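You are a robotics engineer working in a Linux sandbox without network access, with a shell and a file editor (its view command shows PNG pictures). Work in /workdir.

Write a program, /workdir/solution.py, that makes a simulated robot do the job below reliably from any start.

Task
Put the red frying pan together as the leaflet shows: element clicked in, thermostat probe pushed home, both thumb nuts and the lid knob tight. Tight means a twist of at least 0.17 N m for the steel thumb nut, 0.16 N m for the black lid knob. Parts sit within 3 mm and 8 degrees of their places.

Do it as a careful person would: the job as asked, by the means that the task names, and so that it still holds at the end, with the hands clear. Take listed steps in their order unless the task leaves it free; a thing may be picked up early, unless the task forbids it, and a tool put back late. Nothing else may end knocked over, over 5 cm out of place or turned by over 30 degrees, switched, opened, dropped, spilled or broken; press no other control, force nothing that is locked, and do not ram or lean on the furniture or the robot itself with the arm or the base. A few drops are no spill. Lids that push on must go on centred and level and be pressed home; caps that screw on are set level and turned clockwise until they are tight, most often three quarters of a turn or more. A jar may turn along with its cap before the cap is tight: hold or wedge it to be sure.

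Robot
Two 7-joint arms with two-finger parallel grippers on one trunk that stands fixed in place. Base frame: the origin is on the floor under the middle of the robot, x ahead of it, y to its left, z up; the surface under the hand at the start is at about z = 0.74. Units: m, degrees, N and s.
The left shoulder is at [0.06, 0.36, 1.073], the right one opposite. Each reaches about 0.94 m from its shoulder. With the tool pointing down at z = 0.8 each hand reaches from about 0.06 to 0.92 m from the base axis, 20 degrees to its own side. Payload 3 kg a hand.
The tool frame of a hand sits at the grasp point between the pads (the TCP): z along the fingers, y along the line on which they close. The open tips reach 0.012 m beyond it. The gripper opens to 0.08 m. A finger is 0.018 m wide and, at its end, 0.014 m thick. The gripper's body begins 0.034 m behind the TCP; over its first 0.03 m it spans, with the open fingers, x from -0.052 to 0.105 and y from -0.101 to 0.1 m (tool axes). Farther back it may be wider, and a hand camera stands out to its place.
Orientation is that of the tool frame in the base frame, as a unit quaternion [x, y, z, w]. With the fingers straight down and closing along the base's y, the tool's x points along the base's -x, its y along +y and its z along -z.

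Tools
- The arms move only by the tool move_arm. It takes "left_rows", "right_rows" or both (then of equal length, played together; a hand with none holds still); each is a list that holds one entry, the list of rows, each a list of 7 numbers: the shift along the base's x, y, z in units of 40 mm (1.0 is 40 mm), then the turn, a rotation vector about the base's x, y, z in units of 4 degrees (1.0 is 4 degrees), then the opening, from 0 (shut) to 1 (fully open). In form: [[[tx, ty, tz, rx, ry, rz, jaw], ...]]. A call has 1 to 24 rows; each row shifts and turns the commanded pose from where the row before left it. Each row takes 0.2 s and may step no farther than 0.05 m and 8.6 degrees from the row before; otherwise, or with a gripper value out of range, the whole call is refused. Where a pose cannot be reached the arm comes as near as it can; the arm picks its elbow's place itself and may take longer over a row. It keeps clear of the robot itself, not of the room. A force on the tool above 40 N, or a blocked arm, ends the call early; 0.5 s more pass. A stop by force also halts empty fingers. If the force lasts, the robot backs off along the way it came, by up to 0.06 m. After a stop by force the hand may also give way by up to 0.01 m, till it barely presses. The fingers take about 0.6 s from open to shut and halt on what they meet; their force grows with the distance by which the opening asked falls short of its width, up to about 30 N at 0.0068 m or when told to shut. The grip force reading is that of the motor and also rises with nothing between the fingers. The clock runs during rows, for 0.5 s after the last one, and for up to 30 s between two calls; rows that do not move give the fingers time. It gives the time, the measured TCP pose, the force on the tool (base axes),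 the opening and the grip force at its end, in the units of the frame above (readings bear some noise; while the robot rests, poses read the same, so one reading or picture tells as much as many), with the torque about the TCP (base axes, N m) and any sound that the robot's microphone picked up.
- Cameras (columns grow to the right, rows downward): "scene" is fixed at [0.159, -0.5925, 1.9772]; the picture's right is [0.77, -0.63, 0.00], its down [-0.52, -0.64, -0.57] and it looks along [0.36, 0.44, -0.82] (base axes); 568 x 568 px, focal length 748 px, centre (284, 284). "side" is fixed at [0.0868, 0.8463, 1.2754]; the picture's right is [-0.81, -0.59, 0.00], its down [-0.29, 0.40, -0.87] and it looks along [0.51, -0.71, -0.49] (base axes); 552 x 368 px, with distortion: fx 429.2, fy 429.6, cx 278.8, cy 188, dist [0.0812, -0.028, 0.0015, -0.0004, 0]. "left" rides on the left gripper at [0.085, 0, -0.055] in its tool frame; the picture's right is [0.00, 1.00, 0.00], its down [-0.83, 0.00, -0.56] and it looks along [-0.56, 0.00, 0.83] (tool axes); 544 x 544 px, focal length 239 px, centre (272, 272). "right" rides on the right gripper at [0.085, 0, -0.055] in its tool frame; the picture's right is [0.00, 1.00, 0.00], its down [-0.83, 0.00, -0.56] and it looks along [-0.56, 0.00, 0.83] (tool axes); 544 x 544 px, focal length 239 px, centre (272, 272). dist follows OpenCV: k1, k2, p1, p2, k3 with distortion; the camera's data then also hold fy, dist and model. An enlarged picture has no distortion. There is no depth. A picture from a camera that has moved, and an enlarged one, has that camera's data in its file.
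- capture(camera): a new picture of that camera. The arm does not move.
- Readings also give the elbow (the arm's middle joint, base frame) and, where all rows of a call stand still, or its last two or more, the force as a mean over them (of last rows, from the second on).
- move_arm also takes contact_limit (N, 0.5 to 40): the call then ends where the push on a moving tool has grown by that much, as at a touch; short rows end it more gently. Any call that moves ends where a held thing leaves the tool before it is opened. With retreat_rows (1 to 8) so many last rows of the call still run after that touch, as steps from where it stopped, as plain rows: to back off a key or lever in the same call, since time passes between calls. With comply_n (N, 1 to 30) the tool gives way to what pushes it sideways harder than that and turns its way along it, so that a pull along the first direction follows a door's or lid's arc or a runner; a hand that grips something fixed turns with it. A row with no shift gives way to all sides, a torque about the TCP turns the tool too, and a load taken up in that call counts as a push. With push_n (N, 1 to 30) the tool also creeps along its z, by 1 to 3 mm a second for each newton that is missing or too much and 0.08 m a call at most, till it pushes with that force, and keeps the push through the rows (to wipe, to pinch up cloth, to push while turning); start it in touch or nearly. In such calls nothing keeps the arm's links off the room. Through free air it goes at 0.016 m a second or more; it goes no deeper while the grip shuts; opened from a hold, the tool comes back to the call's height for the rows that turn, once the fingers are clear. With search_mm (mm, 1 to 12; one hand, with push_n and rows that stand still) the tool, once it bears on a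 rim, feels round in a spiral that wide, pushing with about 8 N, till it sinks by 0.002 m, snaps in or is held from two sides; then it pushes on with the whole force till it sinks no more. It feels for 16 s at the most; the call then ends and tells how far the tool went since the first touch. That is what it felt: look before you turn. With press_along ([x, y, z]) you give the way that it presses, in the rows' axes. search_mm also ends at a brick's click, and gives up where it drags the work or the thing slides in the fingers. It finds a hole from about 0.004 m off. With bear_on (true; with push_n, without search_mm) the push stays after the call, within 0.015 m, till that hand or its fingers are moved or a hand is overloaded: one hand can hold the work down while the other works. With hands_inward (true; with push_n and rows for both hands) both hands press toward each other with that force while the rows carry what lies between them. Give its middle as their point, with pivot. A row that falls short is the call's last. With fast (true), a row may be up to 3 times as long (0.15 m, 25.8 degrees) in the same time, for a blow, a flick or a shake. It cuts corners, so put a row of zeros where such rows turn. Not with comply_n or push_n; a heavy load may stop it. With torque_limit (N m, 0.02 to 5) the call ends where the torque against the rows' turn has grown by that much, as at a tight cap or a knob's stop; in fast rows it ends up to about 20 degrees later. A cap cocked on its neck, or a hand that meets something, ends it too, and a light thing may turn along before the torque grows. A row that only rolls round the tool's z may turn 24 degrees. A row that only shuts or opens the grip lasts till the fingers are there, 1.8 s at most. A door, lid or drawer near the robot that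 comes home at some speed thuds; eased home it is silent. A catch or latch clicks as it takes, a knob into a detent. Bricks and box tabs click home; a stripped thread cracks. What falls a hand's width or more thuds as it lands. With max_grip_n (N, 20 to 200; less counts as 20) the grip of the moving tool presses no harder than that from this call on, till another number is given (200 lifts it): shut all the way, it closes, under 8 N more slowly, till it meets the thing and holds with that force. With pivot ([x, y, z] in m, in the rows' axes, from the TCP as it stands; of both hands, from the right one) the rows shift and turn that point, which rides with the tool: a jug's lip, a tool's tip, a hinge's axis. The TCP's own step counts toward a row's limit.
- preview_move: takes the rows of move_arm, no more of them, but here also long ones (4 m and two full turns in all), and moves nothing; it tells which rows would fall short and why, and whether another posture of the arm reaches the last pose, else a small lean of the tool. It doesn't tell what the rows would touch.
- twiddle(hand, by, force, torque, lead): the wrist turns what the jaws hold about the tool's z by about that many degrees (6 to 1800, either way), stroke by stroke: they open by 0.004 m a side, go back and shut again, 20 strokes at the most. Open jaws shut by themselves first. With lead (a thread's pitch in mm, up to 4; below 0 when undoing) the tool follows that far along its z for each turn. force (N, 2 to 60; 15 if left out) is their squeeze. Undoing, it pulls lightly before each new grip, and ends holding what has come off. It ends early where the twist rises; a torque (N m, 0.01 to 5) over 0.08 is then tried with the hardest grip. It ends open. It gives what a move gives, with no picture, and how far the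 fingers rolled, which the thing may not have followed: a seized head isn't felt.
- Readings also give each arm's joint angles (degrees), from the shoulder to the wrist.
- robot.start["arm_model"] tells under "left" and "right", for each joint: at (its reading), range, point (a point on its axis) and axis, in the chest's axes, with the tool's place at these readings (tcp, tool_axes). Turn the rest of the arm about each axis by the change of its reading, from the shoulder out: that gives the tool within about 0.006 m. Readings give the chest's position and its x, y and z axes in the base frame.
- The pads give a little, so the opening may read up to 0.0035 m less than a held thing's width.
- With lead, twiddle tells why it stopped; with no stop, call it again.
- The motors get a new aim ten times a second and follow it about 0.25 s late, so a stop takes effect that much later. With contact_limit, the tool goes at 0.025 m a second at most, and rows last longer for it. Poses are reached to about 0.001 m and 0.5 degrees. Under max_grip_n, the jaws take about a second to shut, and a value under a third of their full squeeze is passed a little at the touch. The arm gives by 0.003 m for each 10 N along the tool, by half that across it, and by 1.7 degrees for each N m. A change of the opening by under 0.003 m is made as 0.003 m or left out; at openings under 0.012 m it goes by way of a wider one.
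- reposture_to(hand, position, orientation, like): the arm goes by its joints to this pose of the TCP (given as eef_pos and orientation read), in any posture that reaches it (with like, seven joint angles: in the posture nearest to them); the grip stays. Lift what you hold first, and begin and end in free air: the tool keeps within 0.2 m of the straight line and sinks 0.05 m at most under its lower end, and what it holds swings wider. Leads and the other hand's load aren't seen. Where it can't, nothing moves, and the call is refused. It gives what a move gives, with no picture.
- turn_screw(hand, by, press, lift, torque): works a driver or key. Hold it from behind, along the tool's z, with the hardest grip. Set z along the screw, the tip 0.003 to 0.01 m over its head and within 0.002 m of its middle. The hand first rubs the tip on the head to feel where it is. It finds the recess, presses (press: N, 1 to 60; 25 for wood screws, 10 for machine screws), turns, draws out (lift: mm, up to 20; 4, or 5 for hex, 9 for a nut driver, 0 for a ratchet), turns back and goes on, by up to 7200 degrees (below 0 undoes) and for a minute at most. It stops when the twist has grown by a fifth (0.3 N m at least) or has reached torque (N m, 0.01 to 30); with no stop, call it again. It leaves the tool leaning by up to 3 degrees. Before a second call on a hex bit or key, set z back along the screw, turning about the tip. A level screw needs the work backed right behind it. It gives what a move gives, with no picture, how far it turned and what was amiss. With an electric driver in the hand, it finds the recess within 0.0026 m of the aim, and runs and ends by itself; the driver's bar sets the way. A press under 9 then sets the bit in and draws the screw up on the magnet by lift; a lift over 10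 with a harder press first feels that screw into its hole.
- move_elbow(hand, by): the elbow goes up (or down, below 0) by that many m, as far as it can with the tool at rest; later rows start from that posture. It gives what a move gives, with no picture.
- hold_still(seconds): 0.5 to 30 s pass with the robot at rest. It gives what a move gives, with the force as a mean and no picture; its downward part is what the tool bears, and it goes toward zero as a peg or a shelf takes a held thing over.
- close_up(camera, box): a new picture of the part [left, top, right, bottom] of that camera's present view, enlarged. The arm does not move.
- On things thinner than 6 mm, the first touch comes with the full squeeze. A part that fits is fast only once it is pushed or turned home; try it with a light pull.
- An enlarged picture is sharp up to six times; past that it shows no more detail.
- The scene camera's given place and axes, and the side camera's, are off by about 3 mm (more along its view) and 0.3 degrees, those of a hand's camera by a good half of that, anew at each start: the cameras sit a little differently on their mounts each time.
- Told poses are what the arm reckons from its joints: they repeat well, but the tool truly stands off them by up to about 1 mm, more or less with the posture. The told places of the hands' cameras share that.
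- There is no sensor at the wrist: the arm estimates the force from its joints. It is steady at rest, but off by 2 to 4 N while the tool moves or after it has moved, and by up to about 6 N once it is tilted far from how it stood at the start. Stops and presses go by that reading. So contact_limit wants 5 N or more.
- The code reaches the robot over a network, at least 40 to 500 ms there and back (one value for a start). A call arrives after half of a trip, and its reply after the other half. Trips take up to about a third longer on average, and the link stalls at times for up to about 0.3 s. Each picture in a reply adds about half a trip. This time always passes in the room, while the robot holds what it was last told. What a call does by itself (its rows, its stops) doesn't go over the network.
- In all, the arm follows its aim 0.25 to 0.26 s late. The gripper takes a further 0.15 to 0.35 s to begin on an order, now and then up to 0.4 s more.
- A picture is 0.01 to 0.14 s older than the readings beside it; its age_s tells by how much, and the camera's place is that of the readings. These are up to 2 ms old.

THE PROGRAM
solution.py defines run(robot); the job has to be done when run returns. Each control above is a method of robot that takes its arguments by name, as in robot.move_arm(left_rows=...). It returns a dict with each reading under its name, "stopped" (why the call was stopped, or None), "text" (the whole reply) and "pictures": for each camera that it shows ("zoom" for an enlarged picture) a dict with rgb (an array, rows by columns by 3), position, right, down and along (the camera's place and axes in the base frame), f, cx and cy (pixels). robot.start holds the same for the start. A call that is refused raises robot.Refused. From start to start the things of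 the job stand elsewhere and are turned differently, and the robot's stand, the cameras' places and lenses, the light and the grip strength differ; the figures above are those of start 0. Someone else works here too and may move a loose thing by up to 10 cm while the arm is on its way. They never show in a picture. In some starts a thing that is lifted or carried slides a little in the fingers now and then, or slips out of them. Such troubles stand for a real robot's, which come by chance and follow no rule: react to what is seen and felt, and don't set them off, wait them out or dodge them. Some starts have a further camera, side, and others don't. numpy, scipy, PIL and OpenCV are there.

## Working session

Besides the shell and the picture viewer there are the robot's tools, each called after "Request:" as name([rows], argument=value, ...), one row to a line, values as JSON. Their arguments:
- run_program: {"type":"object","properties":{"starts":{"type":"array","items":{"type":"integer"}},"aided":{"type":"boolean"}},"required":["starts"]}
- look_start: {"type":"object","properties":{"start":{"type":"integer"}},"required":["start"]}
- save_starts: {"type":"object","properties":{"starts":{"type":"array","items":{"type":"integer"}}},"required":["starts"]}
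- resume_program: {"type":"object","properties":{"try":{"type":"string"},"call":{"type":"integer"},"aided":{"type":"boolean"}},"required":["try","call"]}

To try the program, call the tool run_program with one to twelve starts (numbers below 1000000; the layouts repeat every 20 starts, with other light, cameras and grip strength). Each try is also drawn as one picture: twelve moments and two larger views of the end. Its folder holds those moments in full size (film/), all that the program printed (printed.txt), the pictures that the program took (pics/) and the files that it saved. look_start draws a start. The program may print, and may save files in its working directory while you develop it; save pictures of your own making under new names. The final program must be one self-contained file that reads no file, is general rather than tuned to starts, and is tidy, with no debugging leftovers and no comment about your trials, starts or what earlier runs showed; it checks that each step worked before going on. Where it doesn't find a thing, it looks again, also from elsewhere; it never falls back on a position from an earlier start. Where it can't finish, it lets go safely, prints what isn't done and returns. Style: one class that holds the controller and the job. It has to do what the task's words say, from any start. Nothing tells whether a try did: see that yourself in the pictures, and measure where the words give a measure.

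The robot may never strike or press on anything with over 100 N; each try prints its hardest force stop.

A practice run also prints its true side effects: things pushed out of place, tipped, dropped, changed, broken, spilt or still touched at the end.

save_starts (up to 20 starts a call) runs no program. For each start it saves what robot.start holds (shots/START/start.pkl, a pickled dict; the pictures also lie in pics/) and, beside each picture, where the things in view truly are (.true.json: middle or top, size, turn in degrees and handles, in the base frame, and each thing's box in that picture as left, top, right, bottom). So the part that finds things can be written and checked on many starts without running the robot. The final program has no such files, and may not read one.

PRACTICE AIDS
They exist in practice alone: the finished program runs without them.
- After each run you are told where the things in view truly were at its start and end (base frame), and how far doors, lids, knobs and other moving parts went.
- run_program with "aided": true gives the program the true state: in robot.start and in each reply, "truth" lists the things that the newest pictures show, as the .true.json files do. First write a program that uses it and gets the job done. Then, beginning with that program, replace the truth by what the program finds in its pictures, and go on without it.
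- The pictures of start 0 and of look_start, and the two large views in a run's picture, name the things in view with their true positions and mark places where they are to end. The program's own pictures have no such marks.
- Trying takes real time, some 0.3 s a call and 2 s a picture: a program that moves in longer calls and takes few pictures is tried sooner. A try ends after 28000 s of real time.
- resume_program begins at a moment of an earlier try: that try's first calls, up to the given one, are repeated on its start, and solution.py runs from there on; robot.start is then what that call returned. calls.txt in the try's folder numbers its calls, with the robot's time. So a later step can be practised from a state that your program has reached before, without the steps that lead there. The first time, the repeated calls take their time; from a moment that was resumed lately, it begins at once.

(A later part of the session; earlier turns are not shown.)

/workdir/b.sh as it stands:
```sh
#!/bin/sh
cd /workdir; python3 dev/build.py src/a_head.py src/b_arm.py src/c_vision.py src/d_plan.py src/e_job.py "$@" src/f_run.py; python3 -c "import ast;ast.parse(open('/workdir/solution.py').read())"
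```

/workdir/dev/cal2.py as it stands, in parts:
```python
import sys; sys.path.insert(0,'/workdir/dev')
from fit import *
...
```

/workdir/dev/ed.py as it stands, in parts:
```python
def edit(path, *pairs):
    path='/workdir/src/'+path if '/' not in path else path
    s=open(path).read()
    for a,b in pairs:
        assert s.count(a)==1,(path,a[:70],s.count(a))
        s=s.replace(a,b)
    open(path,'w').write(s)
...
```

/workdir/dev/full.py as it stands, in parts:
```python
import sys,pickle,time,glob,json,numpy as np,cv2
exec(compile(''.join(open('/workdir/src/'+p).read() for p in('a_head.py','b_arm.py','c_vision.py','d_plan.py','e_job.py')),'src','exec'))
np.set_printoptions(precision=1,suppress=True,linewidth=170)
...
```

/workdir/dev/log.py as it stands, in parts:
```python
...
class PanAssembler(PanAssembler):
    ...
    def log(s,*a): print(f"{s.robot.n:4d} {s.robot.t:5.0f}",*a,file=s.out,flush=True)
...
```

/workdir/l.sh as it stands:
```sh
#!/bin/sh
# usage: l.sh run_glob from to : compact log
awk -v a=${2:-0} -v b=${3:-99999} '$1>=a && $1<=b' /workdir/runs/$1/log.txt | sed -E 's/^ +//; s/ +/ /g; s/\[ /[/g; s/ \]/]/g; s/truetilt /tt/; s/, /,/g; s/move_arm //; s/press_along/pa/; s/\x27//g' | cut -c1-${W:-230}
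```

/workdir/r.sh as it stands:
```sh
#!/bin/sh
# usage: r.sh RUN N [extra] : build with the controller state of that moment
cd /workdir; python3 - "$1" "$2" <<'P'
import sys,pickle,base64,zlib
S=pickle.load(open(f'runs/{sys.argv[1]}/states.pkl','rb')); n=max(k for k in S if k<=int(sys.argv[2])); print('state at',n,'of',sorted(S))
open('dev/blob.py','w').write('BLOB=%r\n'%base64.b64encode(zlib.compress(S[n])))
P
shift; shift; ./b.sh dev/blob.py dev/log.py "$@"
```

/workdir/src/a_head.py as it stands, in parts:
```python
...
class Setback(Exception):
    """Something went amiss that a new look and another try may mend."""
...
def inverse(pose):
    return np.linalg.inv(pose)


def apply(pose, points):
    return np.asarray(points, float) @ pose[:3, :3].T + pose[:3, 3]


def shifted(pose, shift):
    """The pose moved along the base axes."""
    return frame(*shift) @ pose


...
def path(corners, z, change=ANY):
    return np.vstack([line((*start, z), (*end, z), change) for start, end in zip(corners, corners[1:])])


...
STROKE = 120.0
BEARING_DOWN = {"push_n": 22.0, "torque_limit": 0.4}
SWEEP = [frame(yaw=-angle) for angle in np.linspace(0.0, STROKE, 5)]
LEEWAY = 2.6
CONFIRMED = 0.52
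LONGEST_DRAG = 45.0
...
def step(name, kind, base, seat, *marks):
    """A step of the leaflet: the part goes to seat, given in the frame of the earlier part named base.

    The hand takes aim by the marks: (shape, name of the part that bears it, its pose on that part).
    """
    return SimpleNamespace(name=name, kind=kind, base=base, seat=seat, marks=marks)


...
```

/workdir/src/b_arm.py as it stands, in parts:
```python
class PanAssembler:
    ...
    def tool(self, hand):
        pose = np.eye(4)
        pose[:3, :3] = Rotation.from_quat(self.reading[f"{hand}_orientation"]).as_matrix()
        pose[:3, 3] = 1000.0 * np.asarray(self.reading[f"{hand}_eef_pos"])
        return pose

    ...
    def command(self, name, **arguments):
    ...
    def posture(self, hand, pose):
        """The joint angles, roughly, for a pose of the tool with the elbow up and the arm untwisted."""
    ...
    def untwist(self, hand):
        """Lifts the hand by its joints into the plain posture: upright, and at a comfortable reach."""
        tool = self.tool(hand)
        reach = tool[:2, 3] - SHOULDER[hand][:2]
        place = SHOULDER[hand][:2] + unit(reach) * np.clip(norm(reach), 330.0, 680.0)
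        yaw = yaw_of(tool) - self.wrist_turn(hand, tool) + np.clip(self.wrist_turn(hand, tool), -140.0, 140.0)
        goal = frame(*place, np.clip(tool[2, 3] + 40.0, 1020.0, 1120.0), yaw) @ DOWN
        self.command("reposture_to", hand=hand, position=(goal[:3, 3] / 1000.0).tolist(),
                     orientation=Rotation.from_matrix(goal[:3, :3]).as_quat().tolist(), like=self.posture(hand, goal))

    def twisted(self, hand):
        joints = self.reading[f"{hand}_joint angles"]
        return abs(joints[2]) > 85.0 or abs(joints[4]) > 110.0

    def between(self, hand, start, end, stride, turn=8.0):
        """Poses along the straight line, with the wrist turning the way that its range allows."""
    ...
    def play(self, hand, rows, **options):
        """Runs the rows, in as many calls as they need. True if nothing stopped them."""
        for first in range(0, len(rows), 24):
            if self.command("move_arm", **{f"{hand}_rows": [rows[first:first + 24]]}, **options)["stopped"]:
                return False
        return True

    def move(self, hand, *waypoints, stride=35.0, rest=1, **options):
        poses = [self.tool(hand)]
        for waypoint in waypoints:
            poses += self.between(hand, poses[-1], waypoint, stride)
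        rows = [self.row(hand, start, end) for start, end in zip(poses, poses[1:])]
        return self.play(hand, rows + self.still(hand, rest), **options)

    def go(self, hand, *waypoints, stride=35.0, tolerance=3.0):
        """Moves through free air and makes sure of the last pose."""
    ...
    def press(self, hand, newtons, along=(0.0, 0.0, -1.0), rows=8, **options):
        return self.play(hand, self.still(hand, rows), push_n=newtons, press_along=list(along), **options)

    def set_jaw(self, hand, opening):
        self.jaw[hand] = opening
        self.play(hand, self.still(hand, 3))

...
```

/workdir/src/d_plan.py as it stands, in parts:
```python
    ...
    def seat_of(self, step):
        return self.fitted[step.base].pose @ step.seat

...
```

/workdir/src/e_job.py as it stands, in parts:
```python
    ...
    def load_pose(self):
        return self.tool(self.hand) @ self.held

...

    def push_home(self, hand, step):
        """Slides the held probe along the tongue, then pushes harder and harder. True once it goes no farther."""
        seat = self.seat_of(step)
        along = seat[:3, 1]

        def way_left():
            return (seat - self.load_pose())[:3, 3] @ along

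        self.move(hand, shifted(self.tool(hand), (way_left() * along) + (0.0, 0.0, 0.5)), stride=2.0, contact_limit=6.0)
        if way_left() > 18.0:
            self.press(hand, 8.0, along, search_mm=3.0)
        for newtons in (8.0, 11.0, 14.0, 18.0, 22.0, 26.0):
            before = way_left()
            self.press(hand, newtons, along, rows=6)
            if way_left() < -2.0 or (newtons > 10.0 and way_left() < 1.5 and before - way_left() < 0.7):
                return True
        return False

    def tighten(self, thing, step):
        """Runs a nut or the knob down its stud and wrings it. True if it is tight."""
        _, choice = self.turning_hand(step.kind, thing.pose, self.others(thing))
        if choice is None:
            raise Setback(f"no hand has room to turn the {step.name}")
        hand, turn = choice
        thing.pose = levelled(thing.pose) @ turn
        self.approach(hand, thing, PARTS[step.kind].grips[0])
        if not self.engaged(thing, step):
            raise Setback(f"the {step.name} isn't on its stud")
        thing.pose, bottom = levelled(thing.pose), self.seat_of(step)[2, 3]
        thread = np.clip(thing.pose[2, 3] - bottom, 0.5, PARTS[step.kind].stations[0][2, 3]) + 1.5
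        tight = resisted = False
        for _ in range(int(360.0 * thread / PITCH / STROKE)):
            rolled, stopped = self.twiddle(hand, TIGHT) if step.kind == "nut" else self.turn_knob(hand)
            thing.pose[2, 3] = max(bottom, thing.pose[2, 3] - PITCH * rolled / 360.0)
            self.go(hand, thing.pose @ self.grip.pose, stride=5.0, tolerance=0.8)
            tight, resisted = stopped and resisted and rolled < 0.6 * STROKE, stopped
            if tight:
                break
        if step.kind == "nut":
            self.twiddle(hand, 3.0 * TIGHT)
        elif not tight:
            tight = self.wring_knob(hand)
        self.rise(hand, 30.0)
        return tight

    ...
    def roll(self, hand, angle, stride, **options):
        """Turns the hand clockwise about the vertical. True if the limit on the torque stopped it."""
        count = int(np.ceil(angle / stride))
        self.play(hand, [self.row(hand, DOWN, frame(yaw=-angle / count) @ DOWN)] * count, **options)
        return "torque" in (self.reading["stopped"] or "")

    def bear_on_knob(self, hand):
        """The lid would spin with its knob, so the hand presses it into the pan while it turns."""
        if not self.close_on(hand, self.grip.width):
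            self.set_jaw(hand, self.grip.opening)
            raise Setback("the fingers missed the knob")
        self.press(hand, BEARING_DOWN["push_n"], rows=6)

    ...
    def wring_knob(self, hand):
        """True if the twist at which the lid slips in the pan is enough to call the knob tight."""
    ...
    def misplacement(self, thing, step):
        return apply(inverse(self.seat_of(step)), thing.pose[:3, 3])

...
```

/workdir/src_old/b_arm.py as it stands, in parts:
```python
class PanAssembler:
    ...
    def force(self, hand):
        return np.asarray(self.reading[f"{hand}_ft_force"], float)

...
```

```bash
cd /workdir && grep -n -A22 "def wring_knob" /tmp/src_045/e_job.py; W=190 ./l.sh 046_start85 0 65 | grep -vE "^[0-9]+ [0-9]+ (==| M )" | tail -18; cat dev/t_k.py
```

```text
394:    def wring_knob(self, hand):
395-        """The lid would spin with its knob, so the hand bears down on it while it gives the last twist."""
396-        def twist(**options):
397-            readings = []
398-            for _ in range(5):
399-                if not self.roll(hand, 5.0, **options):
400-                    return np.inf if "torque" in self.reading["stopped"] else np.nan
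401-                readings.append(self.reading[f"{hand}_wrist_torque"][2])
402-            return float(np.mean(readings))
403-
404-        idle = twist()
405-        if not self.close_on(hand, self.grip.width):
406-            self.set_jaw(hand, self.grip.opening)
407-            return False
408-        self.press(hand, 22.0)
409-        tight = not self.roll(hand, 26.0, push_n=22.0, torque_limit=0.45) and "torque" in self.reading["stopped"]
410-        tight = tight or twist(push_n=22.0, torque_limit=0.45) - idle > 0.2
411-        self.set_jaw(hand, self.grip.opening)
412-        return tight
413-
414-    def misplacement(self, thing, step):
415-        return apply(inverse(self.seat_of(step)), thing.pose[:3, 3])
416-
16 1316 > l {push_n: 22.0,pa: [0.0,0.0,-1.0]} [489.1 94.7 904.6] y-10.2 t179.7 F [-7.0,1.3,21.3] T [0.1,0.13,-0.21] w 38.0 
17 1322 > l {push_n: 22.0,torque_limit: 0.4} [489. 94.6 904.2] y-129.9 t179.8 F [-7.7,2.6,21.9] T [-0.07,0.28,-0.11] w 38.0 
22 1334 > l {push_n: 22.0,pa: [0.0,0.0,-1.0]} [489.1 94.9 904.4] y-9.6 t179.8 F [-8.6,4.9,21.1] T [-0.05,0.13,-0.05] w 37.8 
23 1338 > l {push_n: 22.0,torque_limit: 0.4} [489.4 95. 904.] y-129.6 t179.9 F [-8.0,3.2,19.9] T [0.07,0.1,-0.19] w 37.8 
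28 1350 > l {push_n: 22.0,pa: [0.0,0.0,-1.0]} [489.2 94.8 904.2] y-9.9 t179.7 F [-8.4,4.1,21.9] T [-0.07,-0.05,-0.07] w 38.0 
29 1355 > l {push_n: 22.0,torque_limit: 0.4} [489.7 94.9 903.8] y-129.8 t179.8 F [-5.6,5.1,21.6] T [0.04,0.17,-0.18] w 38.0 
34 1367 > l {push_n: 22.0,pa: [0.0,0.0,-1.0]} [488.4 94.6 903.9] y-9.6 t179.7 F [-8.8,4.8,21.8] T [-0.22,-0.09,-0.1] w 38.0 
35 1372 > l {push_n: 22.0,torque_limit: 0.4} [489.9 95.5 903.7] y-129.7 t179.7 F [-6.2,3.4,22.4] T [0.15,0.01,0.02] w 38.0 
40 1383 > l {push_n: 22.0,pa: [0.0,0.0,-1.0]} [489.1 95.5 903.2] y-9.9 t179.9 F [-7.4,1.4,21.6] T [0.06,-0.06,0.02] w 38.0 
41 1388 > l {push_n: 22.0,torque_limit: 0.4} [489.4 95.6 902.9] y-129.7 t180.0 F [-4.3,1.6,22.8] T [-0.06,0.43,-0.07] w 38.0 
46 1400 > l {push_n: 22.0,pa: [0.0,0.0,-1.0]} [488.7 95.3 902.8] y-9.9 t179.4 F [-9.3,4.0,23.1] T [0.04,0.1,-0.08] w 38.0 
47 1404 > l {push_n: 22.0,torque_limit: 0.4} [490.1 96. 902.6] y-129.9 t179.6 F [-4.8,4.0,22.8] T [-0.24,0.2,-0.02] w 38.0 
52 1416 > l {push_n: 22.0,pa: [0.0,0.0,-1.0]} [489. 94.8 902.9] y-10.2 t179.9 F [-8.2,3.4,21.8] T [0.09,0.07,-0.03] w 38.0 
53 1419 > l {push_n: 22.0,torque_limit: 0.4} [489.4 95. 901.7] y-71.4 t179.8 F [-0.7,-1.0,-0.4] T [0.08,-0.06,0.0] w 38.0 STOP:w 11 (left hand): the torque grew by the amount asked; the comm
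57 1428 > l {push_n: 22.0,pa: [0.0,0.0,-1.0]} [488.9 94.9 902.] y-9.8 t179.7 F [-9.3,3.1,22.6] T [0.12,0.02,-0.04] w 38.0 
58 1428 > l {push_n: 22.0,torque_limit: 0.4} [489.1 94.8 901.4] y-11.6 t179.9 F [-0.9,-1.8,-1.0] T [-0.06,-0.25,-0.37] w 38.2 STOP:w 2 (left hand): the torque grew by the amount asked; the c
65 1437 M knob [63,65] sup 0.97 [489.3 95.3 877.1] y-9.9 t0.0 d[0.5 0. 0.1] err [0.3 0.3 0.1] y0.0 tt0
65 1437 inspect knob True [0.3 -1.9 0.1] tilt 0.0
from full import *
for run in sys.argv[1:]:
    print(run); last=None
    for r in records(run):
        if r['what']=='measure' and r['name']=='knob':
            T=r['views'][-1]['truth']; k=[t for t in T if 'knob' in t['name']]; l=[t for t in T if 'glass' in t['name']]
            if k and l and k[0]['centre'][2]>.88:
                k,l=k[0],l[0]; row=(k['foot_top_z'],k['yaw'],l['yaw'],round(wrap(k['yaw']-l['yaw'])),l['foot_top_z'],k['tilt'],l['tilt'],k['centre'][:2])
                if row!=last: print('  ',r['n'],*row,'seen',r['result'][:3,3])
                last=row
```

```bash
cd /workdir && for d in runs/045_start7[68] runs/045_start8[02] ; do echo "## $d"; n=$(grep -n '== fit_part knob' $d/log.txt | head -1 | cut -d: -f1); tail -n +$n $d/log.txt | sed '/fit_part probe/,$d' | grep -E "> (twiddle|move)|roll|wring" | sed -E 's/^ +//; s/ +/ /g; s/\[ /[/g; s/ \]/]/g; s/, /,/g; s/move_arm //; s/press_along/pa/; s/\x27//g; s/STOP:.{18}/S:/' | cut -c1-175 | tail -7; done; for r in 045_start76 045_start78 045_start80 046_start85; do python3 dev/t_k.py $r | tail -3; done
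```

```text
## runs/045_start76
486 1347 > l {push_n: 22.0,torque_limit: 0.45} [546. 82.1 902.1] y-66.2 t179.7 F [-7.3,1.4,21.4] T [0.06,-0.01,0.3] w 38.1 
487 1349 > l {push_n: 22.0,torque_limit: 0.45} [546. 82.2 902.] y-71.3 t179.7 F [-7.0,1.7,21.3] T [0.11,0.05,0.3] w 38.1 
488 1350 > l {push_n: 22.0,torque_limit: 0.45} [545.9 81.5 902.] y-76.6 t179.7 F [-6.0,1.3,22.2] T [0.21,0.23,0.27] w 38.1 
489 1351 > l {push_n: 22.0,torque_limit: 0.45} [546.1 81.5 901.9] y-81.4 t179.9 F [-7.0,1.9,21.8] T [0.16,-0.03,0.19] w 38.1 
490 1352 > l {push_n: 22.0,torque_limit: 0.45} [546. 81.7 901.8] y-86.1 t179.7 F [-5.7,1.6,22.0] T [0.1,0.21,0.19] w 38.1 
491 1354 > l {push_n: 22.0,torque_limit: 0.45} [546. 81.8 901.7] y-91.5 t179.8 F [-6.6,1.2,22.0] T [0.19,0.06,0.13] w 38.1 
492 1356 wring_knob True
## runs/045_start78
587 1587 roll 5.0 0.16 g 0.1
588 1588 roll 5.0 0.18 g 0.1
589 1588 roll 5.0 0.12 g 0.0
590 1589 roll 5.0 0.2 g 0.1
592 1594 > l {push_n: 22.0,pa: [0.0,0.0,-1.0]} [720. 100. 902.7] y-35.7 t179.8 F [-7.3,2.3,21.5] T [0.22,0.39,0.21] w 38.2 
593 1598 > l {push_n: 22.0,torque_limit: 0.45} [720. 99.5 902.4] y-55.8 t179.7 F [-3.2,-0.1,1.7] T [0.08,0.28,0.19] w 38.2 S:the torque grew by the amount asked; the commanded
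594 1600 wring_knob True
## runs/045_start80
581 1543 roll 5.0 -0.13 g 0.1
582 1544 roll 5.0 -0.09 g 0.0
583 1545 roll 5.0 -0.06 g 0.0
584 1546 roll 5.0 0.06 g 0.1
586 1550 > r {push_n: 22.0,pa: [0.0,0.0,-1.0]} [677.1 75.3 902.2] y121.5 t179.6 F [-5.1,-5.6,22.4] T [-0.06,0.35,0.01] w 38.2 
587 1551 > r {push_n: 22.0,torque_limit: 0.45} [677.7 75. 901.9] y117.6 t179.5 F [-2.9,-1.5,2.6] T [-0.06,0.0,0.03] w 38.2 S:the torque grew by the amount asked; the commanded
588 1553 wring_knob True
## runs/045_start82
501 1416 roll 5.0 -0.11 g 0.1
502 1417 roll 5.0 -0.2 g 0.1
503 1418 roll 5.0 -0.18 g 0.1
504 1419 roll 5.0 -0.16 g 0.1
506 1424 > r {push_n: 22.0,pa: [0.0,0.0,-1.0]} [574.1 99.9 901.6] y126.5 t179.7 F [-1.7,-5.0,21.8] T [-0.24,0.34,-0.17] w 38.2 
507 1425 > r {push_n: 22.0,torque_limit: 0.45} [574.1 100. 900.2] y122.8 t179.5 F [-0.2,-0.6,1.6] T [0.0,0.05,-0.11] w 38.0 S:the torque grew by the amount asked; the commande
508 1427 wring_knob True
   418 [0.911, 0.941] -128.0 -62.0 -66 [0.837, 0.889] 0 0 [0.546, 0.082] seen [545.8  82.5 912. ]
   424 [0.88, 0.91] -127.0 -62.0 -65 [0.837, 0.889] 0 0 [0.545, 0.082] seen [544.8  82.8 880.1]
   498 [0.877, 0.907] -57.0 9.0 -66 [0.837, 0.889] 0 0 [0.546, 0.082] seen [545.8  82.8 877.4]
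   522 [0.911, 0.941] 31.0 -101.0 132 [0.837, 0.889] 1 0 [0.718, 0.101] seen [717.6 101.  912.1]
   532 [0.88, 0.91] 31.0 -101.0 132 [0.837, 0.889] 0 0 [0.718, 0.101] seen [719.3  99.9 879.3]
   599 [0.877, 0.907] 130.0 -2.0 132 [0.837, 0.889] 0 0 [0.718, 0.101] seen [719.3 101.1 877. ]
   450 [0.88, 0.91] -48.0 -70.0 22 [0.837, 0.889] 0 0 [0.676, 0.076] seen [675.8  74.1 880.7]
   527 [0.878, 0.908] 12.0 47.0 -35 [0.837, 0.889] 0 0 [0.676, 0.076] seen [677.1  75.1 878.4]
   593 [0.877, 0.907] 143.0 122.0 21 [0.837, 0.889] 0 0 [0.677, 0.076] seen [678.1  75.1 877.4]
046_start85
   2 [0.88, 0.91] -30.0 11.0 -41 [0.837, 0.889] 0 0 [0.489, 0.095] seen [488.5  95.4 879.3]
   65 [0.877, 0.907] 153.0 -20.0 173 [0.837, 0.889] 0 0 [0.489, 0.095] seen [489.3  95.3 877.1]
```

```bash
cd /workdir && cat dev/ed.py && cat > /tmp/e1.py <<'E'
import sys; sys.path.insert(0,'/workdir/dev')
from ed import *
between('e_job.py','    def push_home(self, hand, step):','    def tighten(self, thing, step):','''    def way_left(self, seat):
        return (seat - self.load_pose())[:3, 3] @ seat[:3, 1]

    def find_port(self, hand, seat):
        """Slides the held probe along the tongue and pokes about the port until the pin goes in."""
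        across, along = seat[:3, :2].T
        x, y, _ = apply(inverse(seat), self.load_pose()[:3, 3])
        start = shifted(self.tool(hand), -x * across - (y + PORT_DEPTH + 4.5) * along)
        for aside, up in POKES:
            before = shifted(start, aside * across + (0.0, 0.0, up))
            self.go(hand, before, stride=3.0, tolerance=0.4)
            for _ in range(3):
                self.move(hand, shifted(before, 11.0 * along), stride=1.0, contact_limit=6.0)
                if self.way_left(seat) < PORT_DEPTH - 3.5:
                    return
                if self.way_left(seat) < PORT_DEPTH + 1.0 and abs(self.force(hand) @ along) < 99.0:
                    break
        self.go(hand, start, stride=3.0)
        raise Setback("the probe doesn't find the port")

    def push_home(self, hand, step):
        """Pushes the held probe into the port, harder and harder. True once it goes no farther."""
        seat = self.seat_of(step)
        if self.way_left(seat) > PORT_DEPTH - 3.5:
            self.find_port(hand, seat)
        for newtons in (8.0, 11.0, 14.0, 18.0, 22.0, 26.0):
            before = self.way_left(seat)
            self.press(hand, newtons, seat[:3, 1], rows=6)
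            left = self.way_left(seat)
            if left < -2.0 or (newtons > 10.0 and left < 1.5 and before - left < 0.7):
                return True
        return False

'''.replace(" and abs(self.force(hand) @ along) < 99.0",""))
between('e_job.py','    def wring_knob(self, hand):','    def misplacement(self','''    def wring_knob(self, hand):
        """Gives the last twist slowly. True if it reaches its limit, or the lid takes enough of it to slip."""
        def twist(**options):
            readings = []
            for _ in range(6):
                if self.roll(hand, 5.0, 2.0, **options):
                    return np.inf
                readings.append(self.reading[f"{hand}_wrist_torque"][2])
            return np.mean(readings)

        idle = twist()
        self.bear_on_knob(hand)
        tight = self.roll(hand, 26.0, 2.0, **BEARING_DOWN) or twist(**BEARING_DOWN) - idle > 0.2
        self.set_jaw(hand, self.grip.opening)
        return tight

''')
edit('e_job.py',('''        elif not tight:
            tight = self.wring_knob(hand)''','''        else:
            tight = self.wring_knob(hand) or tight'''))
edit('a_head.py',('"torque_limit": 0.4}','"torque_limit": 0.45}'),
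 ('LEEWAY = 2.6\n','''PORT_DEPTH = 21.7
# Where the probe's pin tries the port: to the side, and above its height on the tongue.
POKES = sorted(product((0.0, 1.3, -1.3, 2.6, -2.6), (0.6, 1.8, -0.5, 3.0)), key=lambda poke: np.hypot(poke[0], poke[1] - 0.8))
LEEWAY = 2.6
'''))
edit('b_arm.py',('''        self.command("reposture_to", hand=hand, position=(goal[:3, 3] / 1000.0).tolist(),
                     orientation=Rotation.from_matrix(goal[:3, :3]).as_quat().tolist(), like=self.posture(hand, goal))
''','''        try:
            self.command("reposture_to", hand=hand, position=(goal[:3, 3] / 1000.0).tolist(),
                         orientation=Rotation.from_matrix(goal[:3, :3]).as_quat().tolist(), like=self.posture(hand, goal))
        except Setback:
            self.move(hand, goal, stride=20.0)
'''))
E
python3 /tmp/e1.py; cat >> dev/log.py <<'E'
    def find_port(s,hand,seat):
        n=s.robot.n; z=s.tool(hand)[2,3]
        try: super().find_port(hand,seat)
        finally: s.log('  find_port calls',s.robot.n-n,apply(inverse(seat),s.load_pose()[:3,3]),'dz',round(s.tool(hand)[2,3]-z,1))
E
grep -n "untwist" src/*.py; ./r.sh 045_start85 484; grep -n "== fit_part" runs/045_start85/log.txt | tail -5;  grep -n "== fit_part" runs/045_start86/log.txt | head -5
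```

```text
def edit(path, *pairs):
    path='/workdir/src/'+path if '/' not in path else path
    s=open(path).read()
    for a,b in pairs:
        assert s.count(a)==1,(path,a[:70],s.count(a))
        s=s.replace(a,b)
    open(path,'w').write(s)
def between(path,a,b,new):
    path='/workdir/src/'+path if '/' not in path else path
    s=open(path).read(); assert s.count(a)==1,(a,s.count(a)); i=s.index(a); j=s.index(b,i+1)
    open(path,'w').write(s[:i]+new+s[j:])
src/b_arm.py:61:        """The joint angles, roughly, for a pose of the tool with the elbow up and the arm untwisted."""
src/b_arm.py:86:    def untwist(self, hand):
src/e_job.py:22:                self.untwist(hand)
src/e_job.py:165:            self.untwist(hand)
state at 484 of [0, 5, 18, 87, 116, 140, 168, 195, 303, 408, 433, 484, 511, 578, 594, 618, 647, 677, 719, 763]
232: 618  1656 == fit_part knob real 2586
238: 647  1749 == fit_part knob real 2745
244: 677  1844 == fit_part knob real 2916
257: 719  1957 == fit_part probe real 3111
284: 763  2036 == fit_part probe real 3242
16:  18    28 == fit_part dish real 270
47:  73   173 == fit_part dish real 481
67: 105   231 == fit_part dish real 566
82: 132   275 == fit_part element real 638
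98: 161   320 == fit_part pan real 701
```

```bash
cd /workdir && ./r.sh 045_start85 618 && sed -n '232,243p' runs/045_start85/log.txt | sed -E 's/ +/ /g' | cut -c1-150
```

```text
state at 618 of [0, 5, 18, 87, 116, 140, 168, 195, 303, 408, 433, 484, 511, 578, 594, 618, 647, 677, 719, 763]
 618 1656 == fit_part knob real 2586
 620 1658 M knob [620] sup 1.00 [487.3 95.5 876.8] y-9.9 t0.0 d[ 0.2 -0.4 -0.2] err [-0.7 0.5 -0.2] y-0.0 truetilt 0
 622 1660 M knob [620, 622] sup 0.86 [487.7 95.7 877.5] y-9.9 t0.0 d[0.4 0.2 0.7] err [-0.3 0.7 0.5] y0.0 truetilt 0
 644 1744 > twiddle l {'by': 120.0, 'force': 60.0, 'lead': 1.0, 'torque': 0.17} [487.7 95.5 900.9] y-69.5 t179.6 F [-0.3, -1.7, -1.9] T [-0.17, 0.03, 
 645 1746 SETBACK the turning was the force on the tool passed its limit at 40 N (the readings are from after the stop); the commanded pose is now the
 645 1746 BACK_OFF
 647 1749 == fit_part knob real 2745
 649 1752 M knob [649] sup 1.00 [488. 95.8 876.6] y-9.9 t0.0 d[ 0.3 0.2 -0.4] err [ 0. -0.2 -0.4] y0.0 truetilt 0
 651 1754 M knob [649, 651] sup 0.86 [488.3 95.7 877.5] y-9.9 t0.0 d[ 0.3 -0.1 0.8] err [ 0.3 -0.3 0.5] y0.0 truetilt 0
 674 1839 > twiddle l {'by': 120.0, 'force': 60.0, 'lead': 1.0, 'torque': 0.17} [488.3 95.1 901.8] y-35.2 t179.8 F [0.3, -2.3, -1.3] T [-0.07, 0.05, 0
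 675 1841 SETBACK the turning was the force on the tool passed its limit at 40 N (the readings are from after the stop); the commanded pose is now the
 675 1841 BACK_OFF
```

Request:
resume_program(try="045_start85", call=618, aided=true)

```text
start 85: the program ran to its end; ended at 1773 s after 72 calls; force stops 3, the hardest at 40 N; side effects: none; picture: runs/048_start85/film.png
truly, at the start (base frame, m): frying pan stand middle [0.45, 0.102, 0.783], turned -100.0 degrees; reflector dish middle [0.378, 0.479, 0.752], turned -91.0 degrees; red pan middle [0.551, 0.42, 0.772], turned -91.0 degrees; side handle middle [0.419, -0.137, 0.755], turned -89.0 degrees; side handle middle [0.341, -0.137, 0.755], turned -89.0 degrees; round glass lid middle [0.54, -0.259, 0.77], turned -89.0 degrees; grey thermostat probe middle [0.343, -0.24, 0.761], turned 164.0 degrees; heating element middle [0.384, 0.346, 0.755], turned -91.0 degrees; steel thumb nut middle [0.61, -0.059, 0.747], turned 92.0 degrees; steel thumb nut middle [0.439, -0.047, 0.747], turned 142.0 degrees; black lid knob middle [0.311, -0.323, 0.759], turned 94.0 degrees; frying pan leaflet middle [0.786, 0.08, 0.873], turned -94.0 degrees; cream enamel tray middle [0.464, -0.222, 0.746], turned -89.0 degrees; white enamel tray middle [0.475, 0.421, 0.746], turned -91.0 degrees
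truly, at the end (base frame, m): frying pan stand middle [0.453, 0.1, 0.782], turned -100.0 degrees; red pan middle [0.491, 0.094, 0.826], turned -100.0 degrees; side handle middle [0.513, 0.223, 0.829], turned 81.0 degrees; side handle middle [0.47, -0.035, 0.829], turned -98.0 degrees; round glass lid middle [0.491, 0.094, 0.863], turned 128.0 degrees; grey thermostat probe middle [0.36, 0.115, 0.785], turned -100.0 degrees; steel thumb nut middle [0.472, -0.017, 0.849], turned 51.0 degrees; steel thumb nut middle [0.51, 0.204, 0.849], turned -45.0 degrees; black lid knob middle [0.491, 0.094, 0.892], turned -62.0 degrees
```

```bash
cd /workdir && W=175 ./l.sh 048_start85 | grep -vE "== (skip|fit_part (dish|element|pan|first|second|lid))" | sed -E 's/STOP:.{18}/S:/' | cut -c1-170; python3 dev/t_k.py 048_start85
```

```text
0 0 == fit_part knob real 0
2 1658 M knob [2] sup 1.00 [487.3 95.6 876.9] y-9.9 t0.0 d[0.1 -0.3 -0.1] err [-0.7 0.6 -0.1] y-0.0 tt0
4 1660 M knob [2,4] sup 0.87 [487.7 95.5 877.7] y-9.9 t0.0 d[0.4 -0. 0.9] err [-0.3 0.5 0.7] y-0.0 tt0
10 1671 > l {push_n: 22.0,pa: [0.0,0.0,-1.0]} [487.9 94.7 902.6] y-10.1 t179.8 F [-7.6,1.6,22.8] T [-0.04,0.01,0.04] w 38.0 
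11 1675 > l {push_n: 22.0,torque_limit: 0.45} [488.3 94.2 900.1] y-109.0 t179.5 F [-2.2,-1.8,0.6] T [0.12,-0.1,0.05] w 38.0 S:the torque grew by the amoun
16 1686 > l {push_n: 22.0,pa: [0.0,0.0,-1.0]} [487.4 95. 902.4] y-10.1 t179.7 F [-8.5,3.4,22.6] T [0.18,-0.19,-0.02] w 37.8 
17 1687 > l {push_n: 22.0,torque_limit: 0.45} [488.4 95. 901.3] y-15.1 t179.7 F [-2.5,0.6,-0.2] T [-0.28,-0.19,0.0] w 38.0 S:he torque grew by the amount 
20 1691 roll 5.0 -0.16 g 0.0
21 1692 roll 5.0 -0.06 g 0.0
22 1693 roll 5.0 -0.03 g 0.0
23 1694 roll 5.0 -0.01 g 0.0
24 1696 roll 5.0 -0.09 g 0.0
25 1697 roll 5.0 -0.19 g 0.1
27 1701 > l {push_n: 22.0,pa: [0.0,0.0,-1.0]} [487.7 95.5 902.6] y-39.7 t179.7 F [-8.9,4.4,22.4] T [-0.14,0.0,-0.23] w 37.8 
28 1702 > l {push_n: 22.0,torque_limit: 0.45} [487.8 95.4 902.5] y-40.3 t179.7 F [-1.1,-1.1,-1.4] T [0.02,-0.2,-0.03] w 38.0 S:he torque grew by the amoun
29 1703 wring_knob True
34 1709 M knob [32,34] sup 0.95 [488.8 94.6 877.2] y-9.9 t0.0 d[1.1 -0.9 0.2] err [0.8 0.6 0.2] y0.0 tt0
34 1709 inspect knob True [-0.3 -1.3 0.2] tilt 0.0
34 1709 == fit_part probe real 105
38 1714 M port [36,38] sup 0.95 [486. 94.5 740.5] y-99.4 t0.0 d[-1.3 -0.1 0.5] 
38 1714 fetch probe left grip [0. -5. 21.5] y90.0 t180.0 w 43.7
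40 1718 M probe [40] sup 0.93 [346.2 -229.4 743.] y163.5 t0.0 d[-1.1 -0.6 -1.] err [0. -0.4 -1.] y-0.5 tt0
42 1720 M probe [40,42] sup 0.92 [345.9 -229.6 743.5] y163.5 t0.0 d[-0.3 -0.2 0.5] err [-0.3 -0.6 -0.5] y-0.5 tt0
49 1731 M probe [49] sup 0.97 [344.9 -228.9 779.1] y163.7 t0.3 d[-0.4 0.8 0.6] err [-0.2 0. 0.1] y-0.3 tt0
49 1731 held off [-0.1 -0.2 0.4] [-0.1 0. 0.1] w 43.6
51 1736 M probe [51] sup 0.89 [314.9 123.4 793.7] y-100.3 t0.2 d[-0.6 0.1 0.3] err [-0.8 0.2 0.7] y0.7 tt0
51 1736 held off [-0.1 -0.8 0.7] [-0.3 -0.1 0.2] w 43.6
53 1740 > l {contact_limit: 6.0} [312.3 123.6 789.] y-10.3 t179.9 F [-2.2,0.4,-0.8] T [-0.22,-0.27,-0.02] w 43.6 S:he force on the tool changed by as much
53 1740 touch_down 0.4 xy [0.8 -0.4]
56 1745 find_port calls 3 [0.1 -15.5 1.2] dz 0.8
57 1747 > l {push_n: 8.0,pa: [0.98,-0.18,0.0]} [330.2 120.4 789.8] y-10.0 t180.0 F [-1.7,1.9,-4.2] T [-0.17,-0.16,0.21] w 43.6 
58 1749 > l {push_n: 11.0,pa: [0.98,-0.18,0.0]} [339.6 119.1 789.6] y-10.0 t179.9 F [-2.3,1.7,-3.0] T [-0.04,-0.03,0.19] w 43.6 
59 1751 > l {push_n: 14.0,pa: [0.98,-0.18,0.0]} [340.4 119. 789.3] y-10.0 t179.8 F [-14.0,1.1,-1.7] T [-0.27,-0.18,0.24] w 43.6 
60 1752 > l {push_n: 18.0,pa: [0.98,-0.18,0.0]} [343.9 118.2 789.4] y-9.9 t179.7 F [-15.5,2.2,-1.1] T [-0.17,-0.17,0.26] w 43.6 
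60 1752 let_go [348. 117.7 768.6] y-99.6 t0.4
67 1762 M probe [65,67] sup 0.97 [348.4 117.8 768.] y-99.7 t0.3 d[0.3 0.2 0.2] err [-0.3 0.8 0.] y0.3 tt0
71 1767 M port [69,71] sup 0.68 [489.7 94.1 739.9] y-99.6 t0.0 d[4.1 1.6 -0.1] 
71 1767 inspect probe True [0.1 0.4 0.2] tilt 0.3
72 1773 END real 194
048_start85
   2 [0.877, 0.907] 31.0 154.0 -123 [0.837, 0.889] 0 0 [0.488, 0.095] seen [487.3  95.6 876.9]
   34 [0.877, 0.907] -62.0 128.0 170 [0.837, 0.889] 0 0 [0.488, 0.094] seen [488.8  94.6 877.2]
```

```bash
cd /workdir && cat > dev/stop.py <<'E'

class PanAssembler(PanAssembler):
    def fit_part(s, step):
        if step.name == STOP_AT: raise SystemExit
        return super().fit_part(step)
    def work(s):
        with suppress(SystemExit): super().work()
E
echo 'STOP_AT="element"' > dev/stopat.py; python3 - <<'E'
import sys; sys.path.insert(0,'/workdir/dev')
from ed import *
edit('e_job.py',('self.press(hand, newtons, seat[:3, 1], rows=6)','self.press(hand, newtons, seat[:3, 1], rows=6 if before < 3.0 else 16)'))
E
./r.sh 045_start86 18 dev/stopat.py dev/stop.py; W=160 ./l.sh 045_start86 18 132 | grep -E "touch_down|let_go|inspect|SETBACK|held off|M dish|M socket"
```

```text
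state at 18 of [0, 5, 18, 73, 105, 132, 161, 187, 214, 240, 338, 443, 470, 566]
34 103 held off [-0.4 -1.9 0.4] [-1. 0.5 -0.2] w 30.8
36 107 held off [-0. -1. -0.2] [-0. 0.2 -0.3] w 30.8
38 110 touch_down -0.0 xy [0.5 0.5]
38 110 let_go [487.2 -18.9 744.] y-105.6 t0.2
45 126 M socket [43,45] sup 1.00 [470.1 231.8 740.5] y85.0 t0.0 d[0.1 0. 0.5] 
47 129 M dish [47] sup 0.97 [411.7 600.3 743.7] y-45.0 t0.0 d[-0.7 0.8 -0.3] err [-0.3 -0.7 -0.3] y-0.0 tt0
49 132 M dish [47,49] sup 0.97 [411.9 600.4 744.1] y-45.0 t0.1 d[0.2 0.1 0.4] err [-0.1 -0.6 0.1] y-0.0 tt0
55 139 M dish [55] sup 0.88 [412.9 600.2 775.5] y-45.0 t3.5 d[1.2 -0.2 -2.7] err [-0.1 -0.8 6.5] y-0.0 tt4
55 139 held off [0.5 1.5 -3.8] [3.5 0.4 0.1] w 2.0
57 144 M dish [57] sup 0.81 [469.7 232.1 837.4] y-50.2 t12.1 d[0.1 0.2 -0.3] err [1.7 0.1 20.4] y0.0 tt12
57 144 held off [0.4 1.6 -4.2] [3.8 0.4 0.1] w 2.0
61 152 touch_down -3.0 xy [-0.1 -0.8]
61 152 let_go [470. 231.1 781.] y-50.1 t11.6
67 159 M dish [65,67] sup 0.78 [469.1 230. 780.7] y-50.1 t10.2 d[-0.9 -1.1 10.7] err [1.1 -0. 16.7] y0.0 tt10
71 167 inspect dish False [-1.9 0.4 10.7] tilt 10.2
71 167 SETBACK the dish doesnt sit right
75 176 M dish [75] sup 0.45 [471.3 231.4 780.3] y-50.1 t0.0 d[2.2 1.5 -0.5] err [3.3 1.4 16.3] y0.0 tt10
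77 181 M dish [75,77] sup 0.23 [468. 230. 784.1] y-50.1 t0.0 d[-1.1 0. 3.3] err [-0. 0. 20.1] y-0.0 tt10
83 194 M dish [83] sup 0.82 [470. 231.6 811.7] y-50.1 t13.5 d[1.2 1.7 -3.1] err [1. 0.6 22.7] y-0.0 tt14
83 194 held off [-0.7 1.3 -5.] [3.7 0. 0.2] w 2.0
87 200 M socket [85,87] sup 1.00 [470. 232. 740.4] y85.0 t0.0 d[0.4 0.1 0.4] 
89 202 M dish [89] sup 0.79 [469.9 232.1 837.1] y-50.3 t12.2 d[0.2 0.2 -0.3] err [0.9 1.1 20.1] y-0.0 tt12
89 202 held off [-0.8 1.6 -5.4] [4.1 0. 0.2] w 2.0
93 210 touch_down -4.7 xy [-0.4 0.5]
93 210 let_go [469.6 232.5 779.3] y-50.2 t11.9
99 217 M dish [97,99] sup 0.79 [468.9 230.6 780.8] y-50.2 t10.2 d[-0.7 -1.8 10.8] err [0.9 -0.4 16.8] y-0.0 tt10
103 225 inspect dish False [-1.2 0.9 10.8] tilt 10.2
103 225 SETBACK the dish doesnt sit right
107 233 M dish [107] sup 0.40 [470.6 232.1 780.3] y-50.2 t0.0 d[1.7 1.4 -0.5] err [2.6 1.1 16.3] y-0.0 tt10
109 238 M dish [107,109] sup 0.24 [467.9 230.7 784.4] y-50.2 t0.0 d[-0.9 0.2 3.4] err [-0.1 -0.3 20.4] y0.0 tt10
116 251 M dish [116] sup 0.78 [470.2 232.4 811.2] y-50.3 t13.8 d[1.7 1.8 -3.8] err [1.2 0.4 23.2] y-0.0 tt14
116 251 held off [-0.4 1.6 -4.6] [3.7 0.2 -0.1] w 2.0
120 258 M socket [118,120] sup 1.00 [469.9 232.1 740.2] y85.0 t0.0 d[-0. 0.3 0.2] 
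122 260 M dish [122] sup 0.79 [469.8 231.7 837.7] y-50.3 t12.6 d[0.1 -0. -0.6] err [0.8 0.7 21.7] y0.0 tt13
122 260 held off [-0.4 1.5 -5.2] [4.1 0.2 -0.1] w 2.0
126 268 touch_down -4.4 xy [0.2 0.7]
126 268 let_go [470.2 232.8 779.6] y-50.2 t11.9
132 275 M dish [130,132] sup 0.80 [469.5 231.8 770.2] y-50.2 t0.2 d[-0.6 -1. 0.2] err [-0.5 -1.2 0.2] y0.0 tt0
132 275 inspect dish True [-0.4 0.3 0.2] tilt 0.2
```

Request:
resume_program(try="045_start86", call=18, aided=true)

```text
start 86: the program ran to its end; ended at 136 s after 55 calls; force stops 0; side effects: none; picture: runs/049_start86/film.png
truly, at the start (base frame, m): frying pan stand middle [0.509, 0.23, 0.783], turned 85.0 degrees; reflector dish middle [0.412, 0.601, 0.752], turned -91.0 degrees; red pan middle [0.584, 0.541, 0.772], turned -91.0 degrees; side handle middle [0.505, 0.068, 0.751], turned -16.0 degrees; side handle middle [0.39, -0.029, 0.755], turned -90.0 degrees; round glass lid middle [0.588, -0.151, 0.77], turned -90.0 degrees; grey thermostat probe middle [0.423, -0.129, 0.761], turned -90.0 degrees; heating element middle [0.417, 0.468, 0.755], turned -91.0 degrees; steel thumb nut middle [0.632, -0.015, 0.751], turned -90.0 degrees; steel thumb nut middle [0.552, -0.015, 0.751], turned -90.0 degrees; black lid knob middle [0.403, -0.209, 0.759], turned -90.0 degrees; cream enamel tray middle [0.513, -0.114, 0.746], turned -90.0 degrees; white enamel tray middle [0.509, 0.543, 0.746], turned -91.0 degrees
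truly, at the end (base frame, m): frying pan stand middle [0.509, 0.23, 0.783], turned 85.0 degrees; reflector dish middle [0.472, 0.233, 0.778], turned -96.0 degrees; red pan middle [0.584, 0.541, 0.772], turned -91.0 degrees; side handle middle [0.483, -0.038, 0.755], turned -105.0 degrees; side handle middle [0.39, -0.029, 0.755], turned -90.0 degrees; round glass lid middle [0.588, -0.151, 0.77], turned -90.0 degrees; grey thermostat probe middle [0.423, -0.129, 0.761], turned -90.0 degrees; heating element middle [0.417, 0.468, 0.755], turned -91.0 degrees; steel thumb nut middle [0.632, -0.015, 0.751], turned -90.0 degrees; steel thumb nut middle [0.552, -0.015, 0.751], turned -90.0 degrees; black lid knob middle [0.403, -0.209, 0.759], turned -90.0 degrees; white enamel tray middle [0.509, 0.543, 0.746], turned -91.0 degrees; cream enamel tray middle [0.513, -0.114, 0.746], turned -90.0 degrees; frying pan leaflet middle [0.842, 0.136, 0.873], turned -89.0 degrees
```

```bash
cd /workdir && ./b.sh && (timeout 550 python3 dev/t_plan.py "range(10)" > /tmp/p1.txt 2>&1 & timeout 550 python3 dev/t_plan.py "range(10,20)" > /tmp/p2.txt 2>&1; wait); cut -c1-200 /tmp/p1.txt /tmp/p2.txt | head -60
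```

```text
L 0
  DRAG [-12.  12.   0.]
  hard 2.7 6 Traceback (most recent call last):
  File "/workdir/dev/t_plan.py", line 29, in <module>
    for st in STEPS: s.fit_part(st)
                     ~~~~~~~~~~^^^^
  File "src", line 1858, in fit_part
  File "src", line 1704, in draw_over_socket
  File "src", line 582, in tool
KeyError: 'left_orientation'
L 10
  hard 1.7 1 Traceback (most recent call last):
  File "/workdir/dev/t_plan.py", line 29, in <module>
    for st in STEPS: s.fit_part(st)
                     ~~~~~~~~~~^^^^
  File "src", line 1858, in fit_part
  File "src", line 1704, in draw_over_socket
  File "src", line 582, in tool
KeyError: 'left_orientation'
```

```bash
cd /workdir && cat dev/t_plan.py
```

```text
from full import *
class P(PanAssembler):
    def measure_stand(s): pass
    def use(s,h): s.hand=h
    def nearest_hand(s,p): return 'left'
    def press(s,*a,**k): pass
    def drag_stand(s,shift): print('  DRAG',shift); st=s.fitted['stand']; st.pose=shifted(st.pose,shift); s.dragged+=shift
    def fetch(s,thing,route):
        thing.pose=thing.pose@route.take; s.hand=route.hand; s.load=thing; s.held=inverse(route.grip.pose); t=thing.pose@route.grip.pose
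        s.txt=f"{thing.kind}:{route.hand[0]}"+(f" lean{tilt_of(route.grip.pose):.0f}" if thing.kind not in('dish','pan') and tilt_of(route.grip.pose)>1 else '')+(' high' if thing.kind=='nut' and route.grip.pose[2,3]>20 else '')+f" c{s.crowding(t,route.grip.opening,s.others()):.1f}"
    def aim(s,*a): pass
    def touch_down(s,h,goal,l): s.goal=goal; return 0
    def load_pose(s): return s.goal
    def click_in(s,*a): return True
    def push_home(s,h,step): s.goal=s.seat_of(step); return True
    def let_go(s,h):
        far=norm((s.goal-s.fitted['stand'].pose)[:2,3])
        print(s.txt+(f' ASIDE{s.goal[:2,3]}' if s.goal[2,3]<750 else ''),end=' | '); s.load.pose=s.goal; s.load=None
    def tighten(s,thing,step):
        c,ch=s.turning_hand(step.kind,thing.pose,s.others(thing)); print('turn',ch and ch[0][0],end=' | ')
        if ch: s.hand=ch[0]
        return True
    def inspect(s,thing,step): thing.pose=s.seat_of(step); return True
for n in eval(sys.argv[1]):
    s=P(SimpleNamespace(start={f'{h}_grip_width':.08 for h in HANDS})); s.things=true_things(20+n); s.fitted['stand']=s.all_of('stand')[0]
    print('L',n); t0=time.time()
    try:
        s.make_room(); print('  hard',round(s.hardship(s.fitted['stand'].pose),1),round(time.time()-t0),end=' ')
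        for st in STEPS: s.fit_part(st)
    except Setback as e: print('FAIL',e)
    print(round(time.time()-t0))
```

```bash
cd /workdir && sed -i 's/    def click_in(s,\*a): return True/    def click_in(s,*a): return True\n    def draw_over_socket(s,*a): pass/' dev/t_plan.py && (timeout 550 python3 dev/t_plan.py "range(10)" > /tmp/p1.txt 2>&1 & timeout 550 python3 dev/t_plan.py "range(10,20)" > /tmp/p2.txt 2>&1; wait); cat /tmp/p1.txt /tmp/p2.txt | grep -cE "probe:.*\| [0-9]+$"; cat /tmp/p1.txt /tmp/p2.txt | grep -E "FAIL|Trace|Error"; cat /tmp/p1.txt /tmp/p2.txt | grep -oE "^L [0-9]+|hard [0-9.inf]+|DRAG" | tr '\n' ' '; ./b.sh dev/log.py
```

```text
20
L 0 DRAG hard 2.7 L 1 hard 1.7 L 2 hard 2.0 L 3 hard 1.7 L 4 hard 1.7 L 5 hard 1.7 L 6 hard 2.6 L 7 hard 1.7 L 8 hard 1.7 L 9 hard 1.7 L 10 hard 1.7 L 11 hard 1.7 L 12 hard 1.7 L 13 DRAG hard 2.1 L 14 hard 1.7 L 15 DRAG hard 1.9 L 16 hard 1.7 L 17 hard 1.7 L 18 DRAG hard 2.7 L 19 hard 1.7 
```

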